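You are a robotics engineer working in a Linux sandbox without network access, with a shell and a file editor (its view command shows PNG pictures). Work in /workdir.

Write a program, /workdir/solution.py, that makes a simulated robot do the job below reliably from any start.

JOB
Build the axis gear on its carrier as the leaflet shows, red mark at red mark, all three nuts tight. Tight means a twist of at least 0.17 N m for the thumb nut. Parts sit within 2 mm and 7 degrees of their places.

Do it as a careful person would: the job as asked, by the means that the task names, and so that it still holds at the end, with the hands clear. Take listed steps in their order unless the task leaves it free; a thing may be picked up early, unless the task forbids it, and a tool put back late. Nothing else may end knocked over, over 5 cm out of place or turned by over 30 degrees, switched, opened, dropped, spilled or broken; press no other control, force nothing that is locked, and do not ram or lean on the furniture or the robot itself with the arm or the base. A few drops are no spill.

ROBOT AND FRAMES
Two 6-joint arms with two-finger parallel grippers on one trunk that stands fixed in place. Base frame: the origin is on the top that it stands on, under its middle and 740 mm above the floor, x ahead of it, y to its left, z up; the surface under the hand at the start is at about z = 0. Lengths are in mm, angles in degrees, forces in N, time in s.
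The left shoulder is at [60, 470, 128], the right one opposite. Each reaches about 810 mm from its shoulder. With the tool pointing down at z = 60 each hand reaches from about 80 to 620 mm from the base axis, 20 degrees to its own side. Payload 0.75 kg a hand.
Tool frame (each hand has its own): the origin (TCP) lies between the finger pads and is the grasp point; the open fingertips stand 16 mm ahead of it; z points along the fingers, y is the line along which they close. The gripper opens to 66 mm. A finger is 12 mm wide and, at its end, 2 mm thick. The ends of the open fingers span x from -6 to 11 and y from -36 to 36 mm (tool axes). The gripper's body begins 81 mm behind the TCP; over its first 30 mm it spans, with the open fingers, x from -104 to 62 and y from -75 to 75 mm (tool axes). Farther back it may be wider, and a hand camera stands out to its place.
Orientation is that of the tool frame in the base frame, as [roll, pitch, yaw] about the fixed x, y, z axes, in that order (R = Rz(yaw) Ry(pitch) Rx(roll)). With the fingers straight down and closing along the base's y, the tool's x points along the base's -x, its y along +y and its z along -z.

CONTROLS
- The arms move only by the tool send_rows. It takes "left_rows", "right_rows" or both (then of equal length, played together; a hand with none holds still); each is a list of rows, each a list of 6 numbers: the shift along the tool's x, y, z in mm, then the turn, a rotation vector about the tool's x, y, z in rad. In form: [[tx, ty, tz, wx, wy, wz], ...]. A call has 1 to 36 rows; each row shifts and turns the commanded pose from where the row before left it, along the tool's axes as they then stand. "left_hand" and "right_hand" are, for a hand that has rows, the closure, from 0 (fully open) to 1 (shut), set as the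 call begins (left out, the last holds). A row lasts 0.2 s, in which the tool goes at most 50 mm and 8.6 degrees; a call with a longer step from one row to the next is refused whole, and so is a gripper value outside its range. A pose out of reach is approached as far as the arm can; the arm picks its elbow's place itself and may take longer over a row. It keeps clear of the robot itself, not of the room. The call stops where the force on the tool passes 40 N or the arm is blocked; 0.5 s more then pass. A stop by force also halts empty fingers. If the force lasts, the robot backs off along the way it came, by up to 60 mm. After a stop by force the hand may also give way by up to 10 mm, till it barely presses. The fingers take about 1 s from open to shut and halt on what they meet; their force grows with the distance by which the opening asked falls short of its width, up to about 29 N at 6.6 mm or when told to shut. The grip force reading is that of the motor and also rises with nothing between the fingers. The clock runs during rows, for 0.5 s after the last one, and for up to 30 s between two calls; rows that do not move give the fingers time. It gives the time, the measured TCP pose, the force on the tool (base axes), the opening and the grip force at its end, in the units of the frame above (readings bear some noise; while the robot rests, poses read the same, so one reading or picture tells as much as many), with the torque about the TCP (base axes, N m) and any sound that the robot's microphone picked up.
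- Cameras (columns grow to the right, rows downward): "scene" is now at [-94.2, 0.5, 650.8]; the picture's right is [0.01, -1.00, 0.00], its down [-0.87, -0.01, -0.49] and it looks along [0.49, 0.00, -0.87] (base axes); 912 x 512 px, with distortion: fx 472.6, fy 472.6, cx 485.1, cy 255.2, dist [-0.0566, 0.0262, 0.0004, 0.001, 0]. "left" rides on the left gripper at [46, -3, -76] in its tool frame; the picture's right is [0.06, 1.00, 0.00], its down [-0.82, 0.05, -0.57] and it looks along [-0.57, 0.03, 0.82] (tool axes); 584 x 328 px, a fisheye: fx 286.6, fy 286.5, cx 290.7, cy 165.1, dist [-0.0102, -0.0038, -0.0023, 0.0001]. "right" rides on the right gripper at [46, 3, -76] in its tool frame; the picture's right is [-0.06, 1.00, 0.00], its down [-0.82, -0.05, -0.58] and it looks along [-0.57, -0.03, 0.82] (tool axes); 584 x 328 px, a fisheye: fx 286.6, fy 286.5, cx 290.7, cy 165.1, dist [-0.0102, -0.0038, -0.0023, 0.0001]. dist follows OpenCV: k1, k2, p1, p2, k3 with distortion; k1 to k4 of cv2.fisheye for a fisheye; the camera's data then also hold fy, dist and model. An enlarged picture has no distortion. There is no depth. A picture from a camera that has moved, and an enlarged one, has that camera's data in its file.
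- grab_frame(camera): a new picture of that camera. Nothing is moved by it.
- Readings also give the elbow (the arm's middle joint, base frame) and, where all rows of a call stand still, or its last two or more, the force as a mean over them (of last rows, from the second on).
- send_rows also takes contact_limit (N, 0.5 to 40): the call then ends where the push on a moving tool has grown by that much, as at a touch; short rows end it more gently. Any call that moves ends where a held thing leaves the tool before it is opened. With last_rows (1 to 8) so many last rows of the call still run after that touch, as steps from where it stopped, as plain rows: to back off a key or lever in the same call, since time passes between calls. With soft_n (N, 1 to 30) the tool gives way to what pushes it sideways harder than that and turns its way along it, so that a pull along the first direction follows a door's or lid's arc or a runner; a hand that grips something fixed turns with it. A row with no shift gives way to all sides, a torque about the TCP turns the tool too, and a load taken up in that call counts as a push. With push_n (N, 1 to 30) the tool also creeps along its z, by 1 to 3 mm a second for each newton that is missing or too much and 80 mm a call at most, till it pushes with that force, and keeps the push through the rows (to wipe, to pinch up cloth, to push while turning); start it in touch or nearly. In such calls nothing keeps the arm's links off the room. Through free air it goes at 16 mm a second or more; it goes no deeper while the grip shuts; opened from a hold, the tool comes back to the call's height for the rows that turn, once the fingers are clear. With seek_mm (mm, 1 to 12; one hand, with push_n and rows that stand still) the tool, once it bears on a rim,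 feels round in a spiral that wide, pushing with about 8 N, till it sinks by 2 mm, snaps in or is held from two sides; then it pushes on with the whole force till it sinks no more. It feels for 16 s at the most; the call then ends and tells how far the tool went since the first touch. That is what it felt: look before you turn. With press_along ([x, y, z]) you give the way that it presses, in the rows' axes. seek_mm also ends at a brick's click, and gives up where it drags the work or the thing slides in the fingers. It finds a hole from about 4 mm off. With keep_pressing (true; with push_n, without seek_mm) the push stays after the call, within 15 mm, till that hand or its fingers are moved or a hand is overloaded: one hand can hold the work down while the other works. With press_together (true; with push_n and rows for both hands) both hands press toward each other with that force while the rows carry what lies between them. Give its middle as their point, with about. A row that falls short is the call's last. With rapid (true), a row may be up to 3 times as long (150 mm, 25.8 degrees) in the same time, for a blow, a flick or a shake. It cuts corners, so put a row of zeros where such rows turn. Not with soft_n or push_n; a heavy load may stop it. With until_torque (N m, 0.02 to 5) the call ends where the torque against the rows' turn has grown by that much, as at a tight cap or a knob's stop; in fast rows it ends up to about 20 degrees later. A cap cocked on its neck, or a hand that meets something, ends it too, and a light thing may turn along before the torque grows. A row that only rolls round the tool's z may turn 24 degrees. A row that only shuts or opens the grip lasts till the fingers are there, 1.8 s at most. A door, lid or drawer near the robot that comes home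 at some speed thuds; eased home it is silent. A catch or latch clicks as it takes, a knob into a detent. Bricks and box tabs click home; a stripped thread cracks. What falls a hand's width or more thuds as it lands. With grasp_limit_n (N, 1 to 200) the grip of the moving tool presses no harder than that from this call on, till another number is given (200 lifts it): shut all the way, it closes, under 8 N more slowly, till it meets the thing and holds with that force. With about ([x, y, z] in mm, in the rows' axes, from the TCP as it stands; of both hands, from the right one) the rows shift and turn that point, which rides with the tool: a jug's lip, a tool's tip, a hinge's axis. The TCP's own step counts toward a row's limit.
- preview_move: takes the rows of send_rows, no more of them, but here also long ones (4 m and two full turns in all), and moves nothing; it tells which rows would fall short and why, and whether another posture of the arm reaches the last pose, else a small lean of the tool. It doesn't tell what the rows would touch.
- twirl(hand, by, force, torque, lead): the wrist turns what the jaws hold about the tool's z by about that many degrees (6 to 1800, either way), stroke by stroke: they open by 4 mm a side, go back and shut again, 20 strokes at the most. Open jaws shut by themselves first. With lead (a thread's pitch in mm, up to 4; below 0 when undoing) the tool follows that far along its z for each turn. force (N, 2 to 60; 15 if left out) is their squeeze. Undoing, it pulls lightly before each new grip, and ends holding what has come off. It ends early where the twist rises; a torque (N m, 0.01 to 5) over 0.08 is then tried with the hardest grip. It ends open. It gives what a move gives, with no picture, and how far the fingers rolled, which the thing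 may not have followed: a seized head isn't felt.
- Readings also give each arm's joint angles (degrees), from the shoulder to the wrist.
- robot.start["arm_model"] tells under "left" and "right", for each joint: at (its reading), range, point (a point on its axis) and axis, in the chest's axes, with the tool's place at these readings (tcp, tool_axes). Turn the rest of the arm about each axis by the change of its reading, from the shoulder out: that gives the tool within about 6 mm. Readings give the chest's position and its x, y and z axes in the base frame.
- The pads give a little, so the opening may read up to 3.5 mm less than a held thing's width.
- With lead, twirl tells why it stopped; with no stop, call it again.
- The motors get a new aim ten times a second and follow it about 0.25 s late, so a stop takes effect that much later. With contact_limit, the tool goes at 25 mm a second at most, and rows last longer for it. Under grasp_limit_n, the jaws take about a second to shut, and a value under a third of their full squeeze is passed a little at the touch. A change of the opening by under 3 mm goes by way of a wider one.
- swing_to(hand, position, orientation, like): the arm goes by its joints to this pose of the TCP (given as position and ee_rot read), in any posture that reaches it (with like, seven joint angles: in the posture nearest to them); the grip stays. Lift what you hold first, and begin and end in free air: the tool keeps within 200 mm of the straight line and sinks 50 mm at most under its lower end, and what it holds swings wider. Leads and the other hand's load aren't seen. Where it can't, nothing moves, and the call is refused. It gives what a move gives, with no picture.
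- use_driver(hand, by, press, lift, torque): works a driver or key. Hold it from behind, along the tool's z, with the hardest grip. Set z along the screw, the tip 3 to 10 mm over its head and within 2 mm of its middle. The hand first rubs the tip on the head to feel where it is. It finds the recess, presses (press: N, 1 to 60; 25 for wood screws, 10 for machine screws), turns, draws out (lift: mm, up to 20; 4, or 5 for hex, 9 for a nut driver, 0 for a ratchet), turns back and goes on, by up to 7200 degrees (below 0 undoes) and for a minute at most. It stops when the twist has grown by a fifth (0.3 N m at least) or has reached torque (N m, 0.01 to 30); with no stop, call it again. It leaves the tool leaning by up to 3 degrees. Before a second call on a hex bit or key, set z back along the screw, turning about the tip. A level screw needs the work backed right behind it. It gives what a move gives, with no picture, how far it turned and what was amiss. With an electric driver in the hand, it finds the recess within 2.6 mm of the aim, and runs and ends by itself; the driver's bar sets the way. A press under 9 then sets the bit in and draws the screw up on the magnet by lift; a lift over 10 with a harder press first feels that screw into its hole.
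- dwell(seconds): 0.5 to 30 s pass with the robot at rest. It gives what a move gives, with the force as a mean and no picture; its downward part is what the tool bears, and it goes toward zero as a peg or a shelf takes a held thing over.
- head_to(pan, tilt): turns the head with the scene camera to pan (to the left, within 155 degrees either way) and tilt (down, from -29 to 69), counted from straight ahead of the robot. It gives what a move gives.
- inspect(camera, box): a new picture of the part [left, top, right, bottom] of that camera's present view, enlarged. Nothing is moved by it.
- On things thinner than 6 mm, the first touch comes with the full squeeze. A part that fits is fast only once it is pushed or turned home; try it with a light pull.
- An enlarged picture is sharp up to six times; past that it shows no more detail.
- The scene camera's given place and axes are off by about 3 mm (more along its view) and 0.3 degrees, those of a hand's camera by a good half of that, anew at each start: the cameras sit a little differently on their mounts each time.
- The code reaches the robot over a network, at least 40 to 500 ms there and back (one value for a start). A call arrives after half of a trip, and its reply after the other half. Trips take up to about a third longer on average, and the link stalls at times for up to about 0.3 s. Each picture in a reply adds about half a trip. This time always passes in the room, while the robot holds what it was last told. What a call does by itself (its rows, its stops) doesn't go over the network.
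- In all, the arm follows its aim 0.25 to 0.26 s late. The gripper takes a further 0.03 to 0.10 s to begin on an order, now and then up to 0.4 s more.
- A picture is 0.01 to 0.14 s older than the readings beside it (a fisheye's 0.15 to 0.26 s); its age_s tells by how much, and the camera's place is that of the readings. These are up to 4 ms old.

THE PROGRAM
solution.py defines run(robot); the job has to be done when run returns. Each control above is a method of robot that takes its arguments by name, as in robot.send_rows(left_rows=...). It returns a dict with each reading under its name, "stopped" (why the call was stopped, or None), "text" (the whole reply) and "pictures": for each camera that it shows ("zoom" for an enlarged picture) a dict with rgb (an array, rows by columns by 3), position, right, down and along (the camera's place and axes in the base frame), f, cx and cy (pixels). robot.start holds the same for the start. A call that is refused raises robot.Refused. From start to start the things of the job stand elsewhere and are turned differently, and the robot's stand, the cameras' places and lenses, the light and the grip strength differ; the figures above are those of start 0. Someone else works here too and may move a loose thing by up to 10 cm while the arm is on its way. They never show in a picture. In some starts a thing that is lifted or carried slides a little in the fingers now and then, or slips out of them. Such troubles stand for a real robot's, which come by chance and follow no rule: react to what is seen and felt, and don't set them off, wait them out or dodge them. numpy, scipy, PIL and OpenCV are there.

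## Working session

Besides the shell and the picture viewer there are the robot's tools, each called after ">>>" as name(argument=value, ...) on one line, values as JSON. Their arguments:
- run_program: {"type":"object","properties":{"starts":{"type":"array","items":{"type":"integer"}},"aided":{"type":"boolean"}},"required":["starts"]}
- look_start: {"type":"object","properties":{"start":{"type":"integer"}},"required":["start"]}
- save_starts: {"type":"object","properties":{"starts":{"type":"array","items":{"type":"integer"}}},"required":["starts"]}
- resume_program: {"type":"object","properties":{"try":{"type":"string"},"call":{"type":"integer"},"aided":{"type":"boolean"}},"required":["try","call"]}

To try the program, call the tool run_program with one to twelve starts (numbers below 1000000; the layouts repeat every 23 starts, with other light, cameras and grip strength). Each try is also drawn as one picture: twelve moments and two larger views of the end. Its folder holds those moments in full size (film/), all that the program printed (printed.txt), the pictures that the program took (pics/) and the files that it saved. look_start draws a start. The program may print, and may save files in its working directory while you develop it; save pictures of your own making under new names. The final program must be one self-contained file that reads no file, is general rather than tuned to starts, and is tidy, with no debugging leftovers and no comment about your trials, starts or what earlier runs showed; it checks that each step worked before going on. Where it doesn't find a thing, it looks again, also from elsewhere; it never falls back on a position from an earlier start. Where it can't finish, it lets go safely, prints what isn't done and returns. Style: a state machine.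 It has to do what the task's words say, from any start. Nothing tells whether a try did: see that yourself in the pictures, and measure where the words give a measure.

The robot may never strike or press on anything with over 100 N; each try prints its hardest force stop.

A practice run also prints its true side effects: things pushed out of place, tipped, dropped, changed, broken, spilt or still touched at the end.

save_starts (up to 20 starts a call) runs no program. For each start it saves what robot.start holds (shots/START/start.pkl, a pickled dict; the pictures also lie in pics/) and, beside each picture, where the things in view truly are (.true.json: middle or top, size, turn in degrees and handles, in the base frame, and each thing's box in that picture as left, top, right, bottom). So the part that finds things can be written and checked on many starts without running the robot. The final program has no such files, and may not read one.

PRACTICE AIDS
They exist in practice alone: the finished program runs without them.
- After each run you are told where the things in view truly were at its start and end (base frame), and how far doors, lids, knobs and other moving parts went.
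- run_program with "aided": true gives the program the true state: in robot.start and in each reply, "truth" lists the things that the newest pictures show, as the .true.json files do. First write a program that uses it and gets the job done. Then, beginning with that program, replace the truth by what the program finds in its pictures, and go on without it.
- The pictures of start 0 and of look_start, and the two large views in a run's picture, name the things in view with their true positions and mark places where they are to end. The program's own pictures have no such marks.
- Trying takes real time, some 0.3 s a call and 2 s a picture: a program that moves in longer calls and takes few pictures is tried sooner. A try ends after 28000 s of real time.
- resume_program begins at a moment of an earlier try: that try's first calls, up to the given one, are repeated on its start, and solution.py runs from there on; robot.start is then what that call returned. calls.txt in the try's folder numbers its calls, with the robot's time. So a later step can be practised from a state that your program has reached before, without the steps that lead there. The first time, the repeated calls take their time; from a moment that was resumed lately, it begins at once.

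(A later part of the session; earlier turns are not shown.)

```bash
cd /workdir; ls; wc -l src/*.py; ls dev | head -100; ls runs 2>/dev/null | tail -20
```

```text
dev
pics
runs
shots
solution.py
src
start0
   79 src/a_geometry.py
  115 src/b_shapes.py
  183 src/c_parts.py
  193 src/d_pictures.py
  247 src/e_room.py
  279 src/f_arm.py
  215 src/g_plan.py
  447 src/h_job.py
 1758 total
__pycache__
build.py
bundle.py
ckl.py
core.py
dbg.py
kin.py
lib.py
m0.py
mk.py
probe.py
room0.pkl
room1.pkl
room10.pkl
room11.pkl
room2.pkl
room3.pkl
room4.pkl
room5.pkl
room6.pkl
room7.pkl
room8.pkl
room9.pkl
sm.py
src_017
t1.py
t10.py
t11.py
t12.py
t13.py
t14.py
t15.py
t16.py
t17.py
t18.py
t19.py
t2.py
t20.py
t21.py
t22.py
t23.py
t3.py
t30.py
t31.py
t4.py
t5.py
t6.py
t7.py
t8.py
t9.py
tmp.py
view.py
x_dev.py
x_exp1.py
x_exp2.py
x_exp3.py
x_exp4.py
x_fr.py
x_log.py
x_parts.py
x_survey.py
017_start1
017_start3
017_start6
017_start8
018_start1
018_start10
018_start4
018_start6
019_start100
019_start101
019_start102
019_start103
019_start104
019_start105
019_start106
019_start107
019_start108
019_start109
019_start110
019_start111
```

```bash
cd /workdir; cat src/h_job.py
```

```text
# ---------------------------------------------------------------- the job

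PATIENCE = 10

# How far from its seat a part may be measured: aside, in height and in turn.
PLAY = {RING: (2, 3, 1.3), GOLD_CAM: (2, 3, 20), BLACK_CAM: (2, 3, 20), BLUE_DISC: (2, 2.5, 3), RED_DISC: (2, 2.5, 3),
        SLEEVE: (2, 3, 180), PIN: (3, 5, 180), COVER: (2, 2.5, 6.5), NUT: (2, 1.5, 180)}
LEAD, STROKE = 1.25, 155.0
SNUG, TIGHT = 0.12, 0.17
NUT_GRIP_Z = NUT_Z + NUT.height - 8 + TIP


def viewpoint(place, distance, yaw, lean):
    """A tool pose from which the hand camera looks at the place."""
    return nudge(tool_pose(place, yaw, lean), [0.5 * distance, 0, -0.866 * distance, 0, 0, 0])


def parking(arm):
    return tool_pose(arm.shoulder + heading(5 * arm.sign) * 300 + UP * 85, 5 * arm.sign)


class Job:
    """The state machine. Each state is a method that returns the next one.

    While a part is in the hand, held is its pose in the tool frame. Seen is the base's pose as the arm at work sees it.
    """

    def __init__(self, robot):
        self.robot, self.room = robot, Room()
        self.arms = [Arm(robot, side) for side in SHOULDERS]
        self.steps = list(STEPS)
        self.plan = self.held = self.seen = None
        self.at_seat, self.troubles, self.rise = False, 0, 0.0
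        self.strokes, self.thread, self.twists, self.idle_twists = 0, 0.0, [], [0.09]

    def run(self, state):
        while state:
            try:
                state = state()
            except (Trouble, self.robot.Refused) as trouble:
                print('trouble:', trouble)
                self.troubles += 1
                state = self.recover if self.troubles < PATIENCE + 4 else self.let_go if state != self.let_go else None

    @property
    def arm(self):
        return self.plan.arm

    @property
    def kind(self):
        return self.plan.part.kind

    # moving

    def outside(self, arm):
        """Points on the hand and on what it holds."""
        points = hand_points(round(max(arm.width, JAW * (1 - arm.closure)) + 2))
        if self.held is None or arm is not self.arm:
            return points
        part = self.kind.shape.points
        return np.vstack([points, carry(self.held, part[::len(part) // 150 + 1])])

    def travel(self, arm, goal):
        """Takes the hand up, across and down to the goal. A part is eased off its place first."""
        loaded = self.held is not None and arm is self.arm
        start = arm.pose_at(arm.aim)
        ease = (45 if norm(start[:2, 3] - self.room.base.place[:2]) < 90 else 12) * loaded + 20 * (not arm.on_track)
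        start = reachable_height(arm, start, start[2, 3] + ease)
        poses = route(arm, start, goal, self.outside(arm), self.room.posts(self.plan.part if loaded else None))
        first = arm.path([start], 8.0) if ease else []
        if not arm.on_track:
            arm.go(first or [arm.aim])
            arm.regain_track()
            first = []
        heavy = loaded and self.kind is RING
        arm.forget(20.0 if heavy else DOUBT)
        arm.go(first + arm.path(poses, 35.0 if heavy else 50.0 if loaded else 70.0, *first[-1:]))

    def park(self, but=None):
        for arm in self.arms:
            if arm is not but and not arm.parked:
                self.travel(arm, parking(arm))
                arm.parked = True

    def settle(self, goal, rise, point, tolerance):
        """Comes down on the goal, and again till the tool's point stops within the tolerance of it or meets something."""
        arm = self.arm
        for _ in range(3):
            arm.go(arm.swoop(goal, rise, max(8.0, rise / 5)))
            shift = arm.miss(point)
            if shift[2] > 2 and arm.push > 12:
                break
            arm.mend()
            if norm(shift) < tolerance:
                break

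    def wind(self, roll, stride, **limit):
        """Turns the nut up to that roll of the wrist, following the thread. Gives the twist beyond the wrist's friction."""
        arm = self.arm
        sink = LEAD * (roll - arm.roll) / 360
        path = [arm.aim] * 3 * (arm.closure < 1) + arm.stroke(roll, sink, stride)
        arm.open_to(0)
        self.thread = max(0.0, self.thread - sink)
        if not arm.follow(path, dragging=False, **limit):
            return SNUG
        if arm.width < self.plan.grip.width / 2:
            raise Trouble('the thumb nut is not between the fingers')
        return arm.twist - np.median(self.idle_twists)

    def take_new_grip(self):
        """Opens the hand and rolls it back, hopping over the cover's hub."""
        arm, pivot = self.arm, carry(self.seen, np.r_[self.steps[0][1][:2], NUT_GRIP_Z + self.thread])
        self.strokes += 1
        if self.strokes > 16:
            raise Trouble('the thumb nut does not come tight')
        arm.open_to(32)
        if not arm.on_track:
            arm.go([arm.aim] + arm.path([raised(arm.pose_at(arm.aim), 16)], 8.0))
            arm.regain_track()
        for _ in range(4):
            arm.go([arm.aim] + arm.hop(pivot, -STROKE), dragging=False)
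            miss = arm.miss(PIVOT)
            if miss[2] < 6:
                arm.mend()
            if norm(miss[:2]) < 2.8 and -4 < miss[2] < 3:
                break

    # measuring

    def seat(self):
        """The pose of the present step's seat; the pins' seats go with the ring."""
        kind, place = self.steps[0]
        if kind is PIN:
            return self.room.built[0].T @ frame(place - UP * SEAT_Z)
        return self.room.base.T @ frame(place)

    def on_its_stud(self, part):
        return part.kind is NUT and norm(part.place[:2] - self.seat()[:2, 3]) < 3

    def grasp_pose(self):
        return self.plan.part.T @ self.plan.taking @ self.plan.grip.T

    def assembly_bodies(self):
        return [(shape, self.seen @ pose) for shape, pose in self.room.assembly()]

    def measure_assembly(self, view, T):
        """Finds the assembly in a view that also shows the part at T."""
        fit = Fit([view], self.room.assembly(), self.seen, [2, 2, 1.5, 0.4, 0.4, 1], [(self.kind.shape, T)], (2, 1, 0.5, 0.25))
        self.seen = fit.T

    def find(self):
        """Measures the loose part with the hand camera. Tells whether it is there."""
        part, kind = self.plan.part, self.kind
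        view = self.arm.look(part.middle, max(kind.radius, kind.height / 2) + 14)
        shifts = np.vstack([spots(10, 0.8) + UP * z for z in (-3, 0, 3, 7, 10)[:3 + 2 * (part.place[2] > 2)]])
        poses = spun(part.T, (0, -4, 4, -8, 8) if kind.period else [0])
        fit = best_fit(view, kind, poses, shifts, [3, 3, 2, 0.2, 0.2, 6], self.room.screens(part.place, 60, part))
        if fit.share > 0.3:
            part.T = upright(fit.T)
        if self.on_its_stud(part):
            self.measure_assembly(view, part.T)
            self.thread = (inv(self.seen) @ part.T)[2, 3] - NUT_Z
        return fit.share > 0.3

    def study(self, others):
        """Measures the held part, which may have slid between the pads. Gives the view if the part is seen."""
        arm, kind = self.arm, self.kind
        T = arm.pose @ self.held
        view = arm.look(carry(T, UP * kind.height / 4), max(kind.radius + 12, 52))
        pivot, T = arm.pose @ frame(PAD), arm.pose @ self.held
        poses = [nudge(pivot, [0, 0, 0, roll, pitch, 0]) @ inv(pivot) @ T for pitch in sorted(range(-15, 16, 3), key=abs)
                 for roll in ((0, -2, 2, -4, 4) if kind is RING else [0])]
        fit = best_fit(view, kind, poses, spots(12, 1)[:, :2] @ arm.pose[:3, [0, 2]].T, [2, 2, 2, 3, 3, 4], others)
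        if fit.share > 0.3:
            self.held = inv(arm.pose) @ fit.T
            return view
        return None

    def take_aim(self):
        """Measures the held part and the assembly in one picture."""
        view = self.study(self.assembly_bodies())
        if view is None:
            raise Trouble(f'the {self.kind.name} is not seen in the hand')
        self.measure_assembly(view, self.arm.pose @ self.held)

    def over_the_stud(self):
        """Whether the held nut has come down on its stud. If so, thread is how far it has yet to go."""
        self.take_aim()
        off = (inv(self.seen) @ self.arm.pose @ self.held)[:3, 3] - self.steps[0][1]
        self.thread = off[2]
        return norm(off[:2]) < 1.3 and off[2] < STUD_Z - NUT_Z + 0.5

    def tool_for(self, height, aside=MIDDLE):
        """The tool's pose that holds the part over its seat, with its underside at that height."""
        goal = inv(self.room.base.T) @ self.plan.goal
        goal[2, 3] = height
        T = frame(aside) @ self.seen @ goal
        if not self.kind.period:
            T = T @ frame(yaw=yaw_of(self.plan.grip.T @ self.held))
        return T @ inv(self.held)

    def find_at_seat(self):
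        """A list with the pose of the part that was let go on or over its seat; empty if it is not seen there."""
        kind, base = self.kind, self.room.base.T
        view = self.arm.look(carry(self.plan.goal, UP * kind.height), max(kind.radius + 12, 52))
        seat = inv(base) @ self.plan.goal
        self.measure_assembly(view, self.seen @ seat)
        shifts = np.vstack([spots(3, 1) + UP * z for z in range(int(ENTRY[kind] - seat[2, 3]) + 3)])
        poses = spun(self.seen @ seat, (0, -3, 3, -6, 6, -10, 10) if kind.period else [0])
        fit = best_fit(view, kind, poses, shifts, [1, 1, 2, 1, 1, 4], self.assembly_bodies())
        T = fit.T
        if kind is RING:
            marked, plainness = turned_to_mark([view], T)
            T = marked if plainness > 0.3 else T
        return [base @ inv(self.seen) @ T] if fit.share > 0.42 else []

    def sits_well(self, T):
        off = np.abs(step_between(self.plan.goal, T))
        return (np.array([norm(off[:2]), off[2], off[5]]) < PLAY[self.kind]).all()

    # states

    def begin(self):
        for arm in self.arms[::-1]:
            arm.regain_track()
            arm.go(arm.path([parking(arm)], 70.0))
            arm.parked = True
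        self.robot.head_to(pan=0, tilt=62)
        return self.survey

    def survey(self):
        """Finds the things on the table with the scene camera."""
        self.park()
        self.robot.dwell(seconds=0.5)
        whole = View(self.robot.grab_frame(camera='scene')['pictures']['scene'])
        boxes = [whole.box(place, 0.17 * norm(place - whole.T[:3, 3]), 1.78) for place in Survey.TILES]
        tiles = [View(self.robot.inspect(camera='scene', box=box)['pictures']['zoom']) for box in boxes]
        survey = Survey(self.room, whole, tiles)
        survey.find_parts([kind for kind, _ in self.steps])
        survey.find_strangers()
        for arm in self.arms:
            arm.wall = self.room.sides[arm.side]
        return self.calibrate

    def calibrate(self):
        """Shows the base to each hand camera from several sides, to learn where the hand truly is."""
        base = self.room.base
        for arm in [arm for arm in self.arms[::-1] if len(arm.sightings) < 2]:
            self.park(but=arm)
            out = bearing(base.place - arm.shoulder)
            for swing, lean in ((-65, 20), (-5, 5), (10, 28), (40, 10), (80, 25)):
                T = viewpoint(base.place + UP * 30, 135, out + swing * arm.sign, lean)
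                if awkwardness(arm, T, JAW, self.room.posts(), 0, 30) < 12:
                    self.travel(arm, T)
                    view = arm.look(base.place + UP * 30, 125)
                    reach = 8 if arm.sightings else 36
                    for _, start in sweep(view, BASE.body, spun(base.T, range(-6, 7, 3)), spots(reach, 2.5), 2.5):
                        fit = Fit([view], BASE.body, start, [9, 9, 9, 5, 5, 5], widths=(4, 3, 2, 1, 0.5, 0.25))
                        if fit.share > 0.4:
                            arm.calibrate(view, fit.T, base.T)
        return self.choose

    def choose(self):
        """Plans the next carry. A part that sits badly on the base comes first."""
        if not self.steps or self.troubles >= PATIENCE:
            return self.finish
        room, kind, seat = self.room, self.steps[0][0], self.seat()
        parts = [thing for thing in room.loose if thing.kind.part is kind]
        parts = [thing for thing in parts if room.on_base(thing)] or parts
        for part in sorted(parts, key=lambda thing: (thing.kind in FALLEN, norm(thing.place - seat[:3, 3]))):
            plan = plan_carry(room, self.arms, part, seat, detour=not self.on_its_stud(part))
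            if plan:
                self.plan = plan
                return self.approach
        raise Trouble(f'no {kind.name} can be taken')

    def approach(self):
        arm, part, grip, room = self.arm, self.plan.part, self.plan.grip, self.room
        self.park(but=arm)
        self.seen, self.strokes, self.twists = room.base.T, 0, []
        arm.open_to(grip.opening)
        rise = free_rise(self.grasp_pose(), hand_points(grip.opening), room.posts(), grip.depth + 16)
        self.travel(arm, raised(self.grasp_pose(), rise))
        if not self.find():
            room.mirages.append(part)
            room.loose.remove(part)
            raise Trouble(f'the {part.kind.name} is not where it was')
        return self.grasp

    def grasp(self):
        arm, plan = self.arm, self.plan
        grip, part = plan.grip, plan.part
        rise = free_rise(self.grasp_pose(), hand_points(grip.opening), self.room.posts(), grip.depth + 10)
        self.settle(self.grasp_pose(), rise, PAD, 2.0)
        held = inv(arm.pose) @ part.T @ plan.taking
        held[1, 3] = inv(grip.T)[1, 3]
        arm.grip(0)
        if not -4.5 < arm.width - grip.width < 2:
            raise Trouble(f'the grip missed the {part.kind.name}')
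        self.held = held
        return self.set_down if plan.rest else self.screw if self.on_its_stud(part) else self.bring

    def bring(self):
        goal = self.tool_for(ENTRY[self.kind])
        self.rise = free_rise(goal, self.outside(self.arm), self.room.posts(self.plan.part), 20)
        self.travel(self.arm, raised(goal, self.rise))
        self.at_seat = True
        self.take_aim()
        return self.insert

    def insert(self):
        """Lowers the part into its seat. Where it meets a rim, it is lifted and tried again a little aside."""
        arm, kind = self.arm, self.kind
        aside, aimed = MIDDLE, 0
        for attempt in range(10):
            if not aimed:
                self.settle(self.tool_for(ENTRY[kind] + 4), self.rise - 4, self.held[:3, 3], 1.5)
                self.take_aim()
                aside, aimed = MIDDLE, 3
            search = heading(137 * attempt) * 0.15 * attempt * (attempt > 1)
            arm.go(arm.swoop(self.tool_for(ENTRY[kind], aside + search), self.rise, 7.0, beyond=5))
            shift = arm.miss(self.held[:3, 3])
            if kind is NUT and self.over_the_stud():
                return self.screw
            if kind is NUT or shift[2] > 2.5:
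                aside, aimed = aside - 0.5 * (aside + shift) * [1, 1, 0], aimed - 1
                continue
            arm.go(arm.path([self.tool_for(LET_GO[kind] - 1, aside)], 6.0))
            if arm.miss(self.held[:3, 3])[2] < 4:
                return self.release
            aimed = 0
        raise Trouble(f'the {kind.name} does not go in')

    def screw(self):
        """Runs the nut down by strokes of the wrist till the twist rises."""
        self.held, self.at_seat = None, True
        self.arm.doubt = 8.0
        while self.wind(STROKE, 23.0, until_torque=SNUG) < SNUG:
            self.idle_twists.append(self.arm.twist)
            self.take_new_grip()
        return self.tighten

    def tighten(self):
        """With a new grip, turns on in short steps till the twist rises, and by two steps more, in which the pads slip."""
        self.take_new_grip()
        twists = []
        for roll in np.arange(18, 150, 18) - STROKE:
            twists.append(self.wind(roll, 6.1))
            if max(twists[:-2], default=0) > SNUG or not self.arm.on_track:
                break
        if max(twists) < SNUG:
            return self.screw
        self.twists.append(max(twists))
        return self.release if max(twists) > TIGHT + 0.02 or len(self.twists) > 2 else self.tighten

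    def release(self):
        arm = self.arm
        arm.grip(self.plan.grip.width + 7)
        self.held = None
        here = arm.pose_at(arm.aim)
        arm.forget()
        arm.go(arm.path([reachable_height(arm, here, max(125, here[2, 3] + 25))], 22.0))
        return self.check

    def check(self):
        """Measures the part on its seat, from other sides too if need be. One that sits badly is taken again."""
        arm, room, part, goal = self.arm, self.room, self.plan.part, self.plan.goal
        self.at_seat = False
        top, out = carry(goal, UP * self.kind.height), bearing(goal[:3, 3] - arm.shoulder)
        sides = [viewpoint(top, 125, out + swing, 15) for swing in (0, 60, -60)]
        sights = self.find_at_seat()
        for side in sorted(sides, key=lambda T: T[:3, 0] @ arm.pose[:3, 0]):
            if len(sights) < 2 and not any(map(self.sits_well, sights)) and awkwardness(arm, side, JAW, room.posts(), 0, 30) < 20:
                self.travel(arm, side)
                sights += self.find_at_seat()
        if not sights:
            room.loose.remove(part)
            raise Trouble(f'the {part.kind.name} is not on its seat')
        T = sights[-1]
        if not self.sits_well(T) or (part.kind is NUT and max(self.twists, default=0) < TIGHT):
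            print(f'trouble: the {part.kind.name} sits badly')
            part.T = upright(T)
            self.troubles += 1
            return self.choose
        part.T = upright(T, goal[2, 3])
        room.loose.remove(part)
        room.built.append(part)
        self.steps.pop(0)
        self.troubles, room.mishaps = 0, []
        return self.choose

    def set_down(self):
        """Stands the part on the table, for the other hand or for a better grip."""
        arm, plan, room = self.arm, self.plan, self.room
        goal = plan.goal @ plan.grip.T
        rise = free_rise(goal, self.outside(arm), room.posts(plan.part), 22)
        self.travel(arm, raised(goal, rise))
        self.study([])
        if awkwardness(arm, plan.goal @ inv(self.held), plan.grip.opening, room.posts(plan.part), 0, 8) < np.inf:
            goal = plan.goal @ inv(self.held)
        arm.go(arm.swoop(goal, rise, 7.0, beyond=1.5))
        self.held = None
        arm.grip(plan.grip.opening)
        room.loose = [plan.rest if thing is plan.part else thing for thing in room.loose]
        arm.go(arm.path([raised(goal, rise + 6)], 12.0))
        return self.choose

    def recover(self):
        """Gets the hand empty and clear, and finds out how things stand."""
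        plan, room = self.plan, self.room
        if room.base is None:
            return self.begin
        if plan is None:
            return self.survey
        room.mishaps.append((plan.arm, plan.grip))
        if self.held is not None and plan.arm.width > plan.grip.width / 2:
            self.at_seat = False
            home = Plan(plan.arm, plan.part, plan.grip, plan.taking, plan.part.T @ plan.taking, 0, plan.part)
            way = (0, plan.arm, plan.grip, plan.taking)
            self.plan = plan_relay(room, self.arms, plan.part, self.seat(), [way], plan.part.kind) or home
            return self.set_down
        if self.at_seat:
            return self.release
        self.held = None
        plan.arm.grip(plan.grip.opening)
        return self.survey

    def let_go(self):
        """The last resort: sets down what is held right where the hand is, and rises."""
        if self.plan:
            arm = self.arm
            if self.held is not None:
                arm.play([[*(arm.read[2, :3] * -5), 0, 0, 0]] * 36, contact_limit=8)
            arm.grip(self.plan.grip.opening)
            arm.play([[*(arm.read[2, :3] * 10), 0, 0, 0]] * 6)

    def finish(self):
        self.park()


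def run(robot):
    job = Job(robot)
    job.run(job.begin)
    if job.steps:
        print('not done:', ', '.join(kind.name for kind, _ in job.steps))
    else:
        print('done: all parts are seated and the nuts are tight')
```

```bash
cd /workdir; cat src/a_geometry.py src/b_shapes.py src/c_parts.py
```

```text
import contextlib
import functools

import numpy as np
import cv2
from scipy.optimize import least_squares
from scipy.spatial.transform import Rotation

UP = np.array([0.0, 0.0, 1.0])


# ---------------------------------------------------------------- geometry

def turn(vector):
    """Rotation matrix of a rotation vector given in degrees."""
    return cv2.Rodrigues(np.radians(np.asarray(vector, float)))[0]


def turn_of(matrix):
    """Rotation vector, in degrees, of a rotation matrix."""
    return np.degrees(Rotation.from_matrix(matrix[:3, :3]).as_rotvec())


def frame(place=(0, 0, 0), axes=None, yaw=0.0):
    T = np.eye(4)
    T[:3, :3] = turn([0, 0, yaw]) if axes is None else axes
    T[:3, 3] = place
    return T


def inv(T):
    return frame(-T[:3, :3].T @ T[:3, 3], T[:3, :3].T)


def carry(T, points):
    return np.asarray(points, float) @ T[:3, :3].T + T[:3, 3]


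def nudge(T, step):
    """T shifted (mm) and turned (degrees) in its own axes."""
    return T @ frame(step[:3], turn(step[3:]))


def step_between(A, B):
    D = inv(A) @ B
    return np.r_[D[:3, 3], turn_of(D)]


def norm(v):
    return np.linalg.norm(v, axis=-1)


def unit(v):
    v = np.asarray(v, float)
    return v / np.maximum(norm(v), 1e-12)[..., None]


def wrap(angle, period=360.0):
    return (angle + period / 2) % period - period / 2


def heading(angle):
    return np.array([np.cos(np.radians(angle)), np.sin(np.radians(angle)), 0.0])


def bearing(v):
    return float(np.degrees(np.arctan2(v[1], v[0])))


def yaw_of(T):
    return bearing([T[0, 0] + T[1, 1], T[1, 0] - T[0, 1]])


def lean_of(T):
    return float(np.degrees(np.arccos(np.clip(T[2, 2], -1, 1))))


class Trouble(Exception):
    """A step did not go as planned."""
# ---------------------------------------------------------------- shapes

def circle(radius, centre=(0, 0), count=96):
    a = (np.arange(count) + 0.5) * 2 * np.pi / count
    return np.c_[np.cos(a), np.sin(a)] * radius + np.asarray(centre)[:2]


def rectangle(half_x, half_y):
    return np.array([[-1, -1], [1, -1], [1, 1], [-1, 1]], float) * [half_x, half_y]


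def dee(radius, flat, centre=(0, 0)):
    outline = circle(radius)
    outline[:, 1] = np.maximum(outline[:, 1], -flat)
    return outline + centre


def resample(outline, spacing, least=16):
    """Evenly spaced points of a closed outline, with their tangents."""
    closed = np.vstack([outline, outline[:1]])
    s = np.r_[0, np.cumsum(norm(np.diff(closed, axis=0)))]
    count = max(least, int(s[-1] / spacing))
    at = (np.arange(count) + 0.5) * s[-1] / count

    def point(t):
        return np.c_[np.interp(t % s[-1], s, closed[:, 0]), np.interp(t % s[-1], s, closed[:, 1])]
    return point(at), unit(point(at + 0.4) - point(at - 0.4))


class Shape:
    """A body made of upright slabs, with the edges that a camera can see on it.

    Its posts (x, y, radius, top) are a coarse stand-in that the hand keeps clear of.
    """
    CELL = 0.25

    def __init__(self, spacing):
        self.spacing = spacing
        self.points, self.tangents, self.posts = np.zeros((0, 3)), np.zeros((0, 3)), np.zeros((0, 4))
        self.walls, self.slabs = [], []

    def edge(self, outline, z):
        p, t = resample(outline, self.spacing)
        self.points = np.vstack([self.points, np.c_[p, np.full(len(p), z)]])
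        self.tangents = np.vstack([self.tangents, np.c_[t, np.zeros(len(p))]])

    def slab(self, outline, z0, z1, holes=()):
        low, high = outline.min(0) - 1, outline.max(0) + 1
        mask = np.zeros(np.ceil((high - low) / self.CELL).astype(int)[::-1] + 1, np.uint8)
        for loop, value in [(outline, 1)] + [(hole, 0) for hole in holes]:
            cv2.fillPoly(mask, [np.round((loop - low) / self.CELL * 16).astype(np.int32)], value, shift=4)
        mask = cv2.erode(mask, cv2.getStructuringElement(cv2.MORPH_ELLIPSE, (5, 5)))
        self.slabs.append((np.r_[low, z0 + 0.3], np.r_[high, z1 - 0.3], mask.astype(bool)))

    def column(self, outline, z0, z1, holes=()):
        """A slab whose outline is seen against what lies behind it."""
        count = max(2, int((z1 - z0) / self.spacing))
        p, t = resample(outline, 0.5, 64)
        self.walls.append((p, np.c_[t[:, 1], -t[:, 0]], z0 + (np.arange(count) + 0.5) * (z1 - z0) / count))
        self.slab(outline, z0, z1, holes)

    def block(self, outline, z0, z1, holes=()):
        """A column with sharp edges."""
        self.column(outline, z0, z1, holes)
        self.edge(outline, z0)
        for loop in [outline, *holes]:
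            self.edge(loop, z1)

    def post(self, places, radius, top):
        for place in np.atleast_2d(places):
            self.posts = np.vstack([self.posts, [place[0], place[1], radius, top]])

    def edges(self, eye):
        """Points and directions of the edges and of the outline as seen from eye."""
        points, tangents = [self.points], [self.tangents]
        for p, n, heights in self.walls:
            facing = ((eye[:2] - p) * n).sum(1) > 0
            for i in np.flatnonzero(facing != np.roll(facing, 1)):
                points.append(np.c_[np.tile((p[i] + p[i - 1]) / 2, (len(heights), 1)), heights])
                tangents.append(np.tile(UP, (len(heights), 1)))
        return np.vstack(points), np.vstack(tangents)

    def hides(self, points, eye):
        """Which of the points lie behind this body."""
        hidden = np.zeros(len(points), bool)
        ray = eye - points
        ray[np.abs(ray) < 1e-9] = 1e-9
        for low, high, mask in self.slabs:
            a, b = (low - points) / ray, (high - points) / ray
            enter = np.maximum(np.minimum(a, b).max(1), 0)
            leave = np.minimum(np.maximum(a, b).min(1), 1)
            k = np.flatnonzero((enter < leave) & ~hidden)
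            if len(k):
                t = enter[k, None] + (leave - enter)[k, None] * np.linspace(0, 1, 16)
                cell = np.round((points[k, None, :2] + t[..., None] * ray[k, None, :2] - low[:2]) / self.CELL).astype(int)
                hidden[k] = mask[cell[..., 1], cell[..., 0]].any(1)
        return hidden


class Tipped:
    """A round shape that is put in another pose."""

    def __init__(self, shape, pose):
        self.shape, self.pose, self.points = shape, pose, carry(pose, shape.points)
        radius, length = shape.posts[0, 2:]
        axis = carry(pose, np.outer(np.linspace(0.15, 0.85, 6), UP * length))
        self.posts = np.c_[axis[:, :2], np.tile([radius, self.points[:, 2].max()], (6, 1))]

    def edges(self, eye):
        points, tangents = self.shape.edges(carry(inv(self.pose), eye))
        return carry(self.pose, points), tangents @ self.pose[:3, :3].T

    def hides(self, points, eye):
        back = inv(self.pose)
        return self.shape.hides(carry(back, points), carry(back, eye))
# ---------------------------------------------------------------- parts
# Each part's frame lies under its middle and has the base's axes when it is in place; the red marks are at -x.

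MIDDLE = np.zeros(3)
STUDS = [heading(a) * 28 for a in (0, 120, 240)]
DISC_HOLES = [heading(a) * 28 for a in range(0, 360, 60)]
PIN_HOLES = [heading(k * 360 / 7 - 90) * 52 for k in range(7)]
THROW = 3.0
SEAT_Z, BOSS_Z, COVER_Z, NUT_Z, SHAFT_Z, STUD_Z = 17.0, 31.2, 65.7, 71.3, 77.0, 81.0


def grid(half_x, half_y, spacing):
    x, y = (np.linspace(-half, half, int(2 * half / spacing) + 2) for half in (half_x, half_y))
    return np.stack(np.meshgrid(x, y), -1).reshape(-1, 2)


def base_shape():
    s = Shape(3.0)
    s.block(rectangle(80, 80), 0, 6)
    s.edge(circle(68), SEAT_Z)
    s.slab(circle(68), 6, SEAT_Z)
    s.edge(circle(41), BOSS_Z - 1.5)
    s.edge(circle(39.5), BOSS_Z)
    s.slab(circle(41), SEAT_Z, BOSS_Z - 1.2)
    for corner in rectangle(68, 68):
        s.edge(circle(4.15, corner), 9.5)
    s.spacing = 1.5
    for stud in STUDS:
        s.edge(circle(3, stud), STUD_Z)
        s.column(circle(4, stud), BOSS_Z, STUD_Z - 1)
    s.edge(dee(5.9, 4.0), SHAFT_Z)
    s.column(dee(6, 4.1), BOSS_Z, SHAFT_Z)
    s.post(grid(68, 68, 18), 14, 9.5)
    s.post(MIDDLE, 68, SEAT_Z)
    s.post(MIDDLE, 41, BOSS_Z)
    s.post(MIDDLE, 6, SHAFT_Z)
    s.post(STUDS, 4, STUD_Z)
    return s


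def tray_shape():
    s = Shape(3.0)
    s.block(rectangle(65, 110), 0, 14.5)
    s.post(grid(54, 99, 16), 13, 14.5)
    return s


def leaflet_shape():
    s = Shape(6.0)
    s.edge(rectangle(148.5, 207.5) + [148.5, 0], 0)
    return s


def ring_shape():
    s = Shape(2.5)
    holes = [circle(6.35, place) for place in PIN_HOLES]
    s.block(circle(67.45), 0, 25, [circle(62.5)])
    s.edge(circle(41.3), 14)
    s.edge(circle(41.3), 0)
    s.slab(circle(64), 0, 14, [circle(41.3)] + holes)
    s.spacing = 1.5
    for hole in holes:
        s.edge(hole, 14)
    s.post(MIDDLE, 67.5, 14)
    s.post(circle(65, count=80), 2.8, 25)
    return s


def cam_shape(side):
    s = Shape(1.0)
    hole = dee(6.4, 4.35, (0, -side * THROW))
    s.block(circle(12.8), 0, 9.8, [hole])
    s.edge(hole, 0)
    s.post(MIDDLE, 12.8, 10)
    return s


def disc_shape(side):
    t = np.linspace(0, 2 * np.pi, 360, endpoint=False)
    track = 52.8 * np.exp(1j * t) - side * 2.9 * np.exp(7j * t)
    normal = 52.8 * np.exp(1j * t) - 7 * side * 2.9 * np.exp(7j * t)
    outline = track - 7.45 * normal / np.abs(normal)
    s = Shape(2.0)
    s.block(np.c_[outline.real, outline.imag], 0, 10, [circle(13.35)] + [circle(10.4, place) for place in DISC_HOLES])
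    s.post(MIDDLE, 43, 10)
    s.post([heading(a + 15 + 15 * side) * 30 for a in range(0, 360, 60)], 18.5, 10)
    return s


def rod_shape(radius, length, chamfer, bore=(), lying=False):
    s = Shape(0.8)
    end = [(radius, chamfer), (radius - chamfer, 0), *bore]
    for r, inward in end:
        s.edge(circle(r), length - inward)
    for r, inward in end if lying else end[:1]:
        s.edge(circle(r), inward + 0.1)
    s.column(circle(radius), chamfer, length - chamfer)
    s.post(MIDDLE, radius, length)
    return s


def sleeve_shape(lying=False):
    return rod_shape(6.94, 34, 1.0, [(4.95, 0), (4.28, 0.7)], lying)


def pin_shape(lying=False):
    return rod_shape(5.94, 48, 1.5, [], lying)


def cover_shape():
    s = Shape(1.5)
    outline = cv2.convexHull(np.vstack([circle(10.8, stud) for stud in STUDS]).astype(np.float32))[:, 0]
    s.block(outline.astype(float), 0.3, 5.4, [circle(5.0, stud) for stud in STUDS])
    s.edge(circle(10.4), 21)
    s.edge(circle(7.3), 21)
    s.column(circle(11), 6, 20.3)
    s.post(MIDDLE, 25, 6)
    s.post(STUDS + [0.6 * stud for stud in STUDS], 12, 6)
    s.post(MIDDLE, 11, 21)
    return s


def nut_shape():
    s = Shape(1.0)
    s.block(circle(10.9), 16.4, 27.5)
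    s.edge(circle(5.1), 28)
    s.edge(circle(6.95), 0.3)
    s.edge(circle(5.0), 0.3)
    s.column(circle(6.95), 0.3, 16.8)
    s.post(MIDDLE, 11, 28)
    return s


class Kind:
    """A sort of part. Its colour shows on the face (radius, height); it looks the same every period degrees."""

    def __init__(self, name, shape, colour, face, period=0.0):
        self.name, self.shape, self.colour, self.period = name, shape, colour, period
        self.face = np.c_[circle(face[0], count=12), np.full(12, face[1])]
        self.radius, self.height = norm(shape.points[:, :2]).max(), shape.points[:, 2].max()
        self.body = [(shape, np.eye(4))]
        self.part, self.righted, self.pose = self, self, np.eye(4)


class Fallen(Kind):
    """A part that lies on its side or stands on its head; one carry can bring it to the state righted."""

    def __init__(self, state, righted, shape, pose, face, period):
        part = righted.part
        super().__init__(f'{state} {part.name}', Tipped(shape, pose), part.colour, face, period)
        self.part, self.righted, self.pose = part, righted, pose


def on_its_side(kind):
    return frame([-kind.height / 2, 0, kind.radius], turn([0, 90, 0]))


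BASE = Kind('base', base_shape(), 'black', (55, SEAT_Z), 360)
TRAY = Kind('tray', tray_shape(), 'grey', (40, 14.5), 180)
LEAFLET = Kind('leaflet', leaflet_shape(), 'grey', (1, 0), 360)
RING = Kind('ring', ring_shape(), 'grey', (44, 14), 360 / 7)
GOLD_CAM = Kind('gold cam', cam_shape(-1), 'gold', (11.3, 9.8), 360)
BLACK_CAM = Kind('black cam', cam_shape(1), 'black', (11.3, 9.8), 360)
BLUE_DISC = Kind('blue disc', disc_shape(-1), 'blue', (15.5, 10), 60)
RED_DISC = Kind('red disc', disc_shape(1), 'red', (15.5, 10), 60)
SLEEVE = Kind('sleeve', sleeve_shape(), 'gold', (5.6, 34))
PIN = Kind('pin', pin_shape(), 'grey', (2.8, 48))
COVER = Kind('cover', cover_shape(), 'green', (9, 21), 120)
NUT = Kind('thumb nut', nut_shape(), 'black', (8, 28))
LYING_SLEEVE = Fallen('lying', SLEEVE, sleeve_shape(True), on_its_side(SLEEVE), (3, 13), 180)
LYING_PIN = Fallen('lying', PIN, pin_shape(True), on_its_side(PIN), (2, 11), 180)
LYING_NUT = Fallen('lying', NUT, NUT.shape, on_its_side(NUT), (3, 17), 360)
INVERTED_NUT = Fallen('inverted', LYING_NUT, NUT.shape, frame(UP * NUT.height, turn([0, 180, 0])), (8, 12), 0)
FALLEN = [LYING_SLEEVE, LYING_PIN, LYING_NUT, INVERTED_NUT]

# The leaflet's steps: each part with its seat in the base's frame.
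STEPS = ([(RING, UP * SEAT_Z),
          (GOLD_CAM, [0, -THROW, BOSS_Z]), (BLUE_DISC, [0, -THROW, BOSS_Z]),
          (BLACK_CAM, [0, THROW, BOSS_Z + 10]), (RED_DISC, [0, THROW, BOSS_Z + 10])]
         + [(SLEEVE, stud + UP * BOSS_Z) for stud in STUDS]
         + [(PIN, hole + UP * SEAT_Z) for hole in PIN_HOLES]
         + [(COVER, UP * COVER_Z)]
         + [(NUT, stud + UP * NUT_Z) for stud in STUDS])
```

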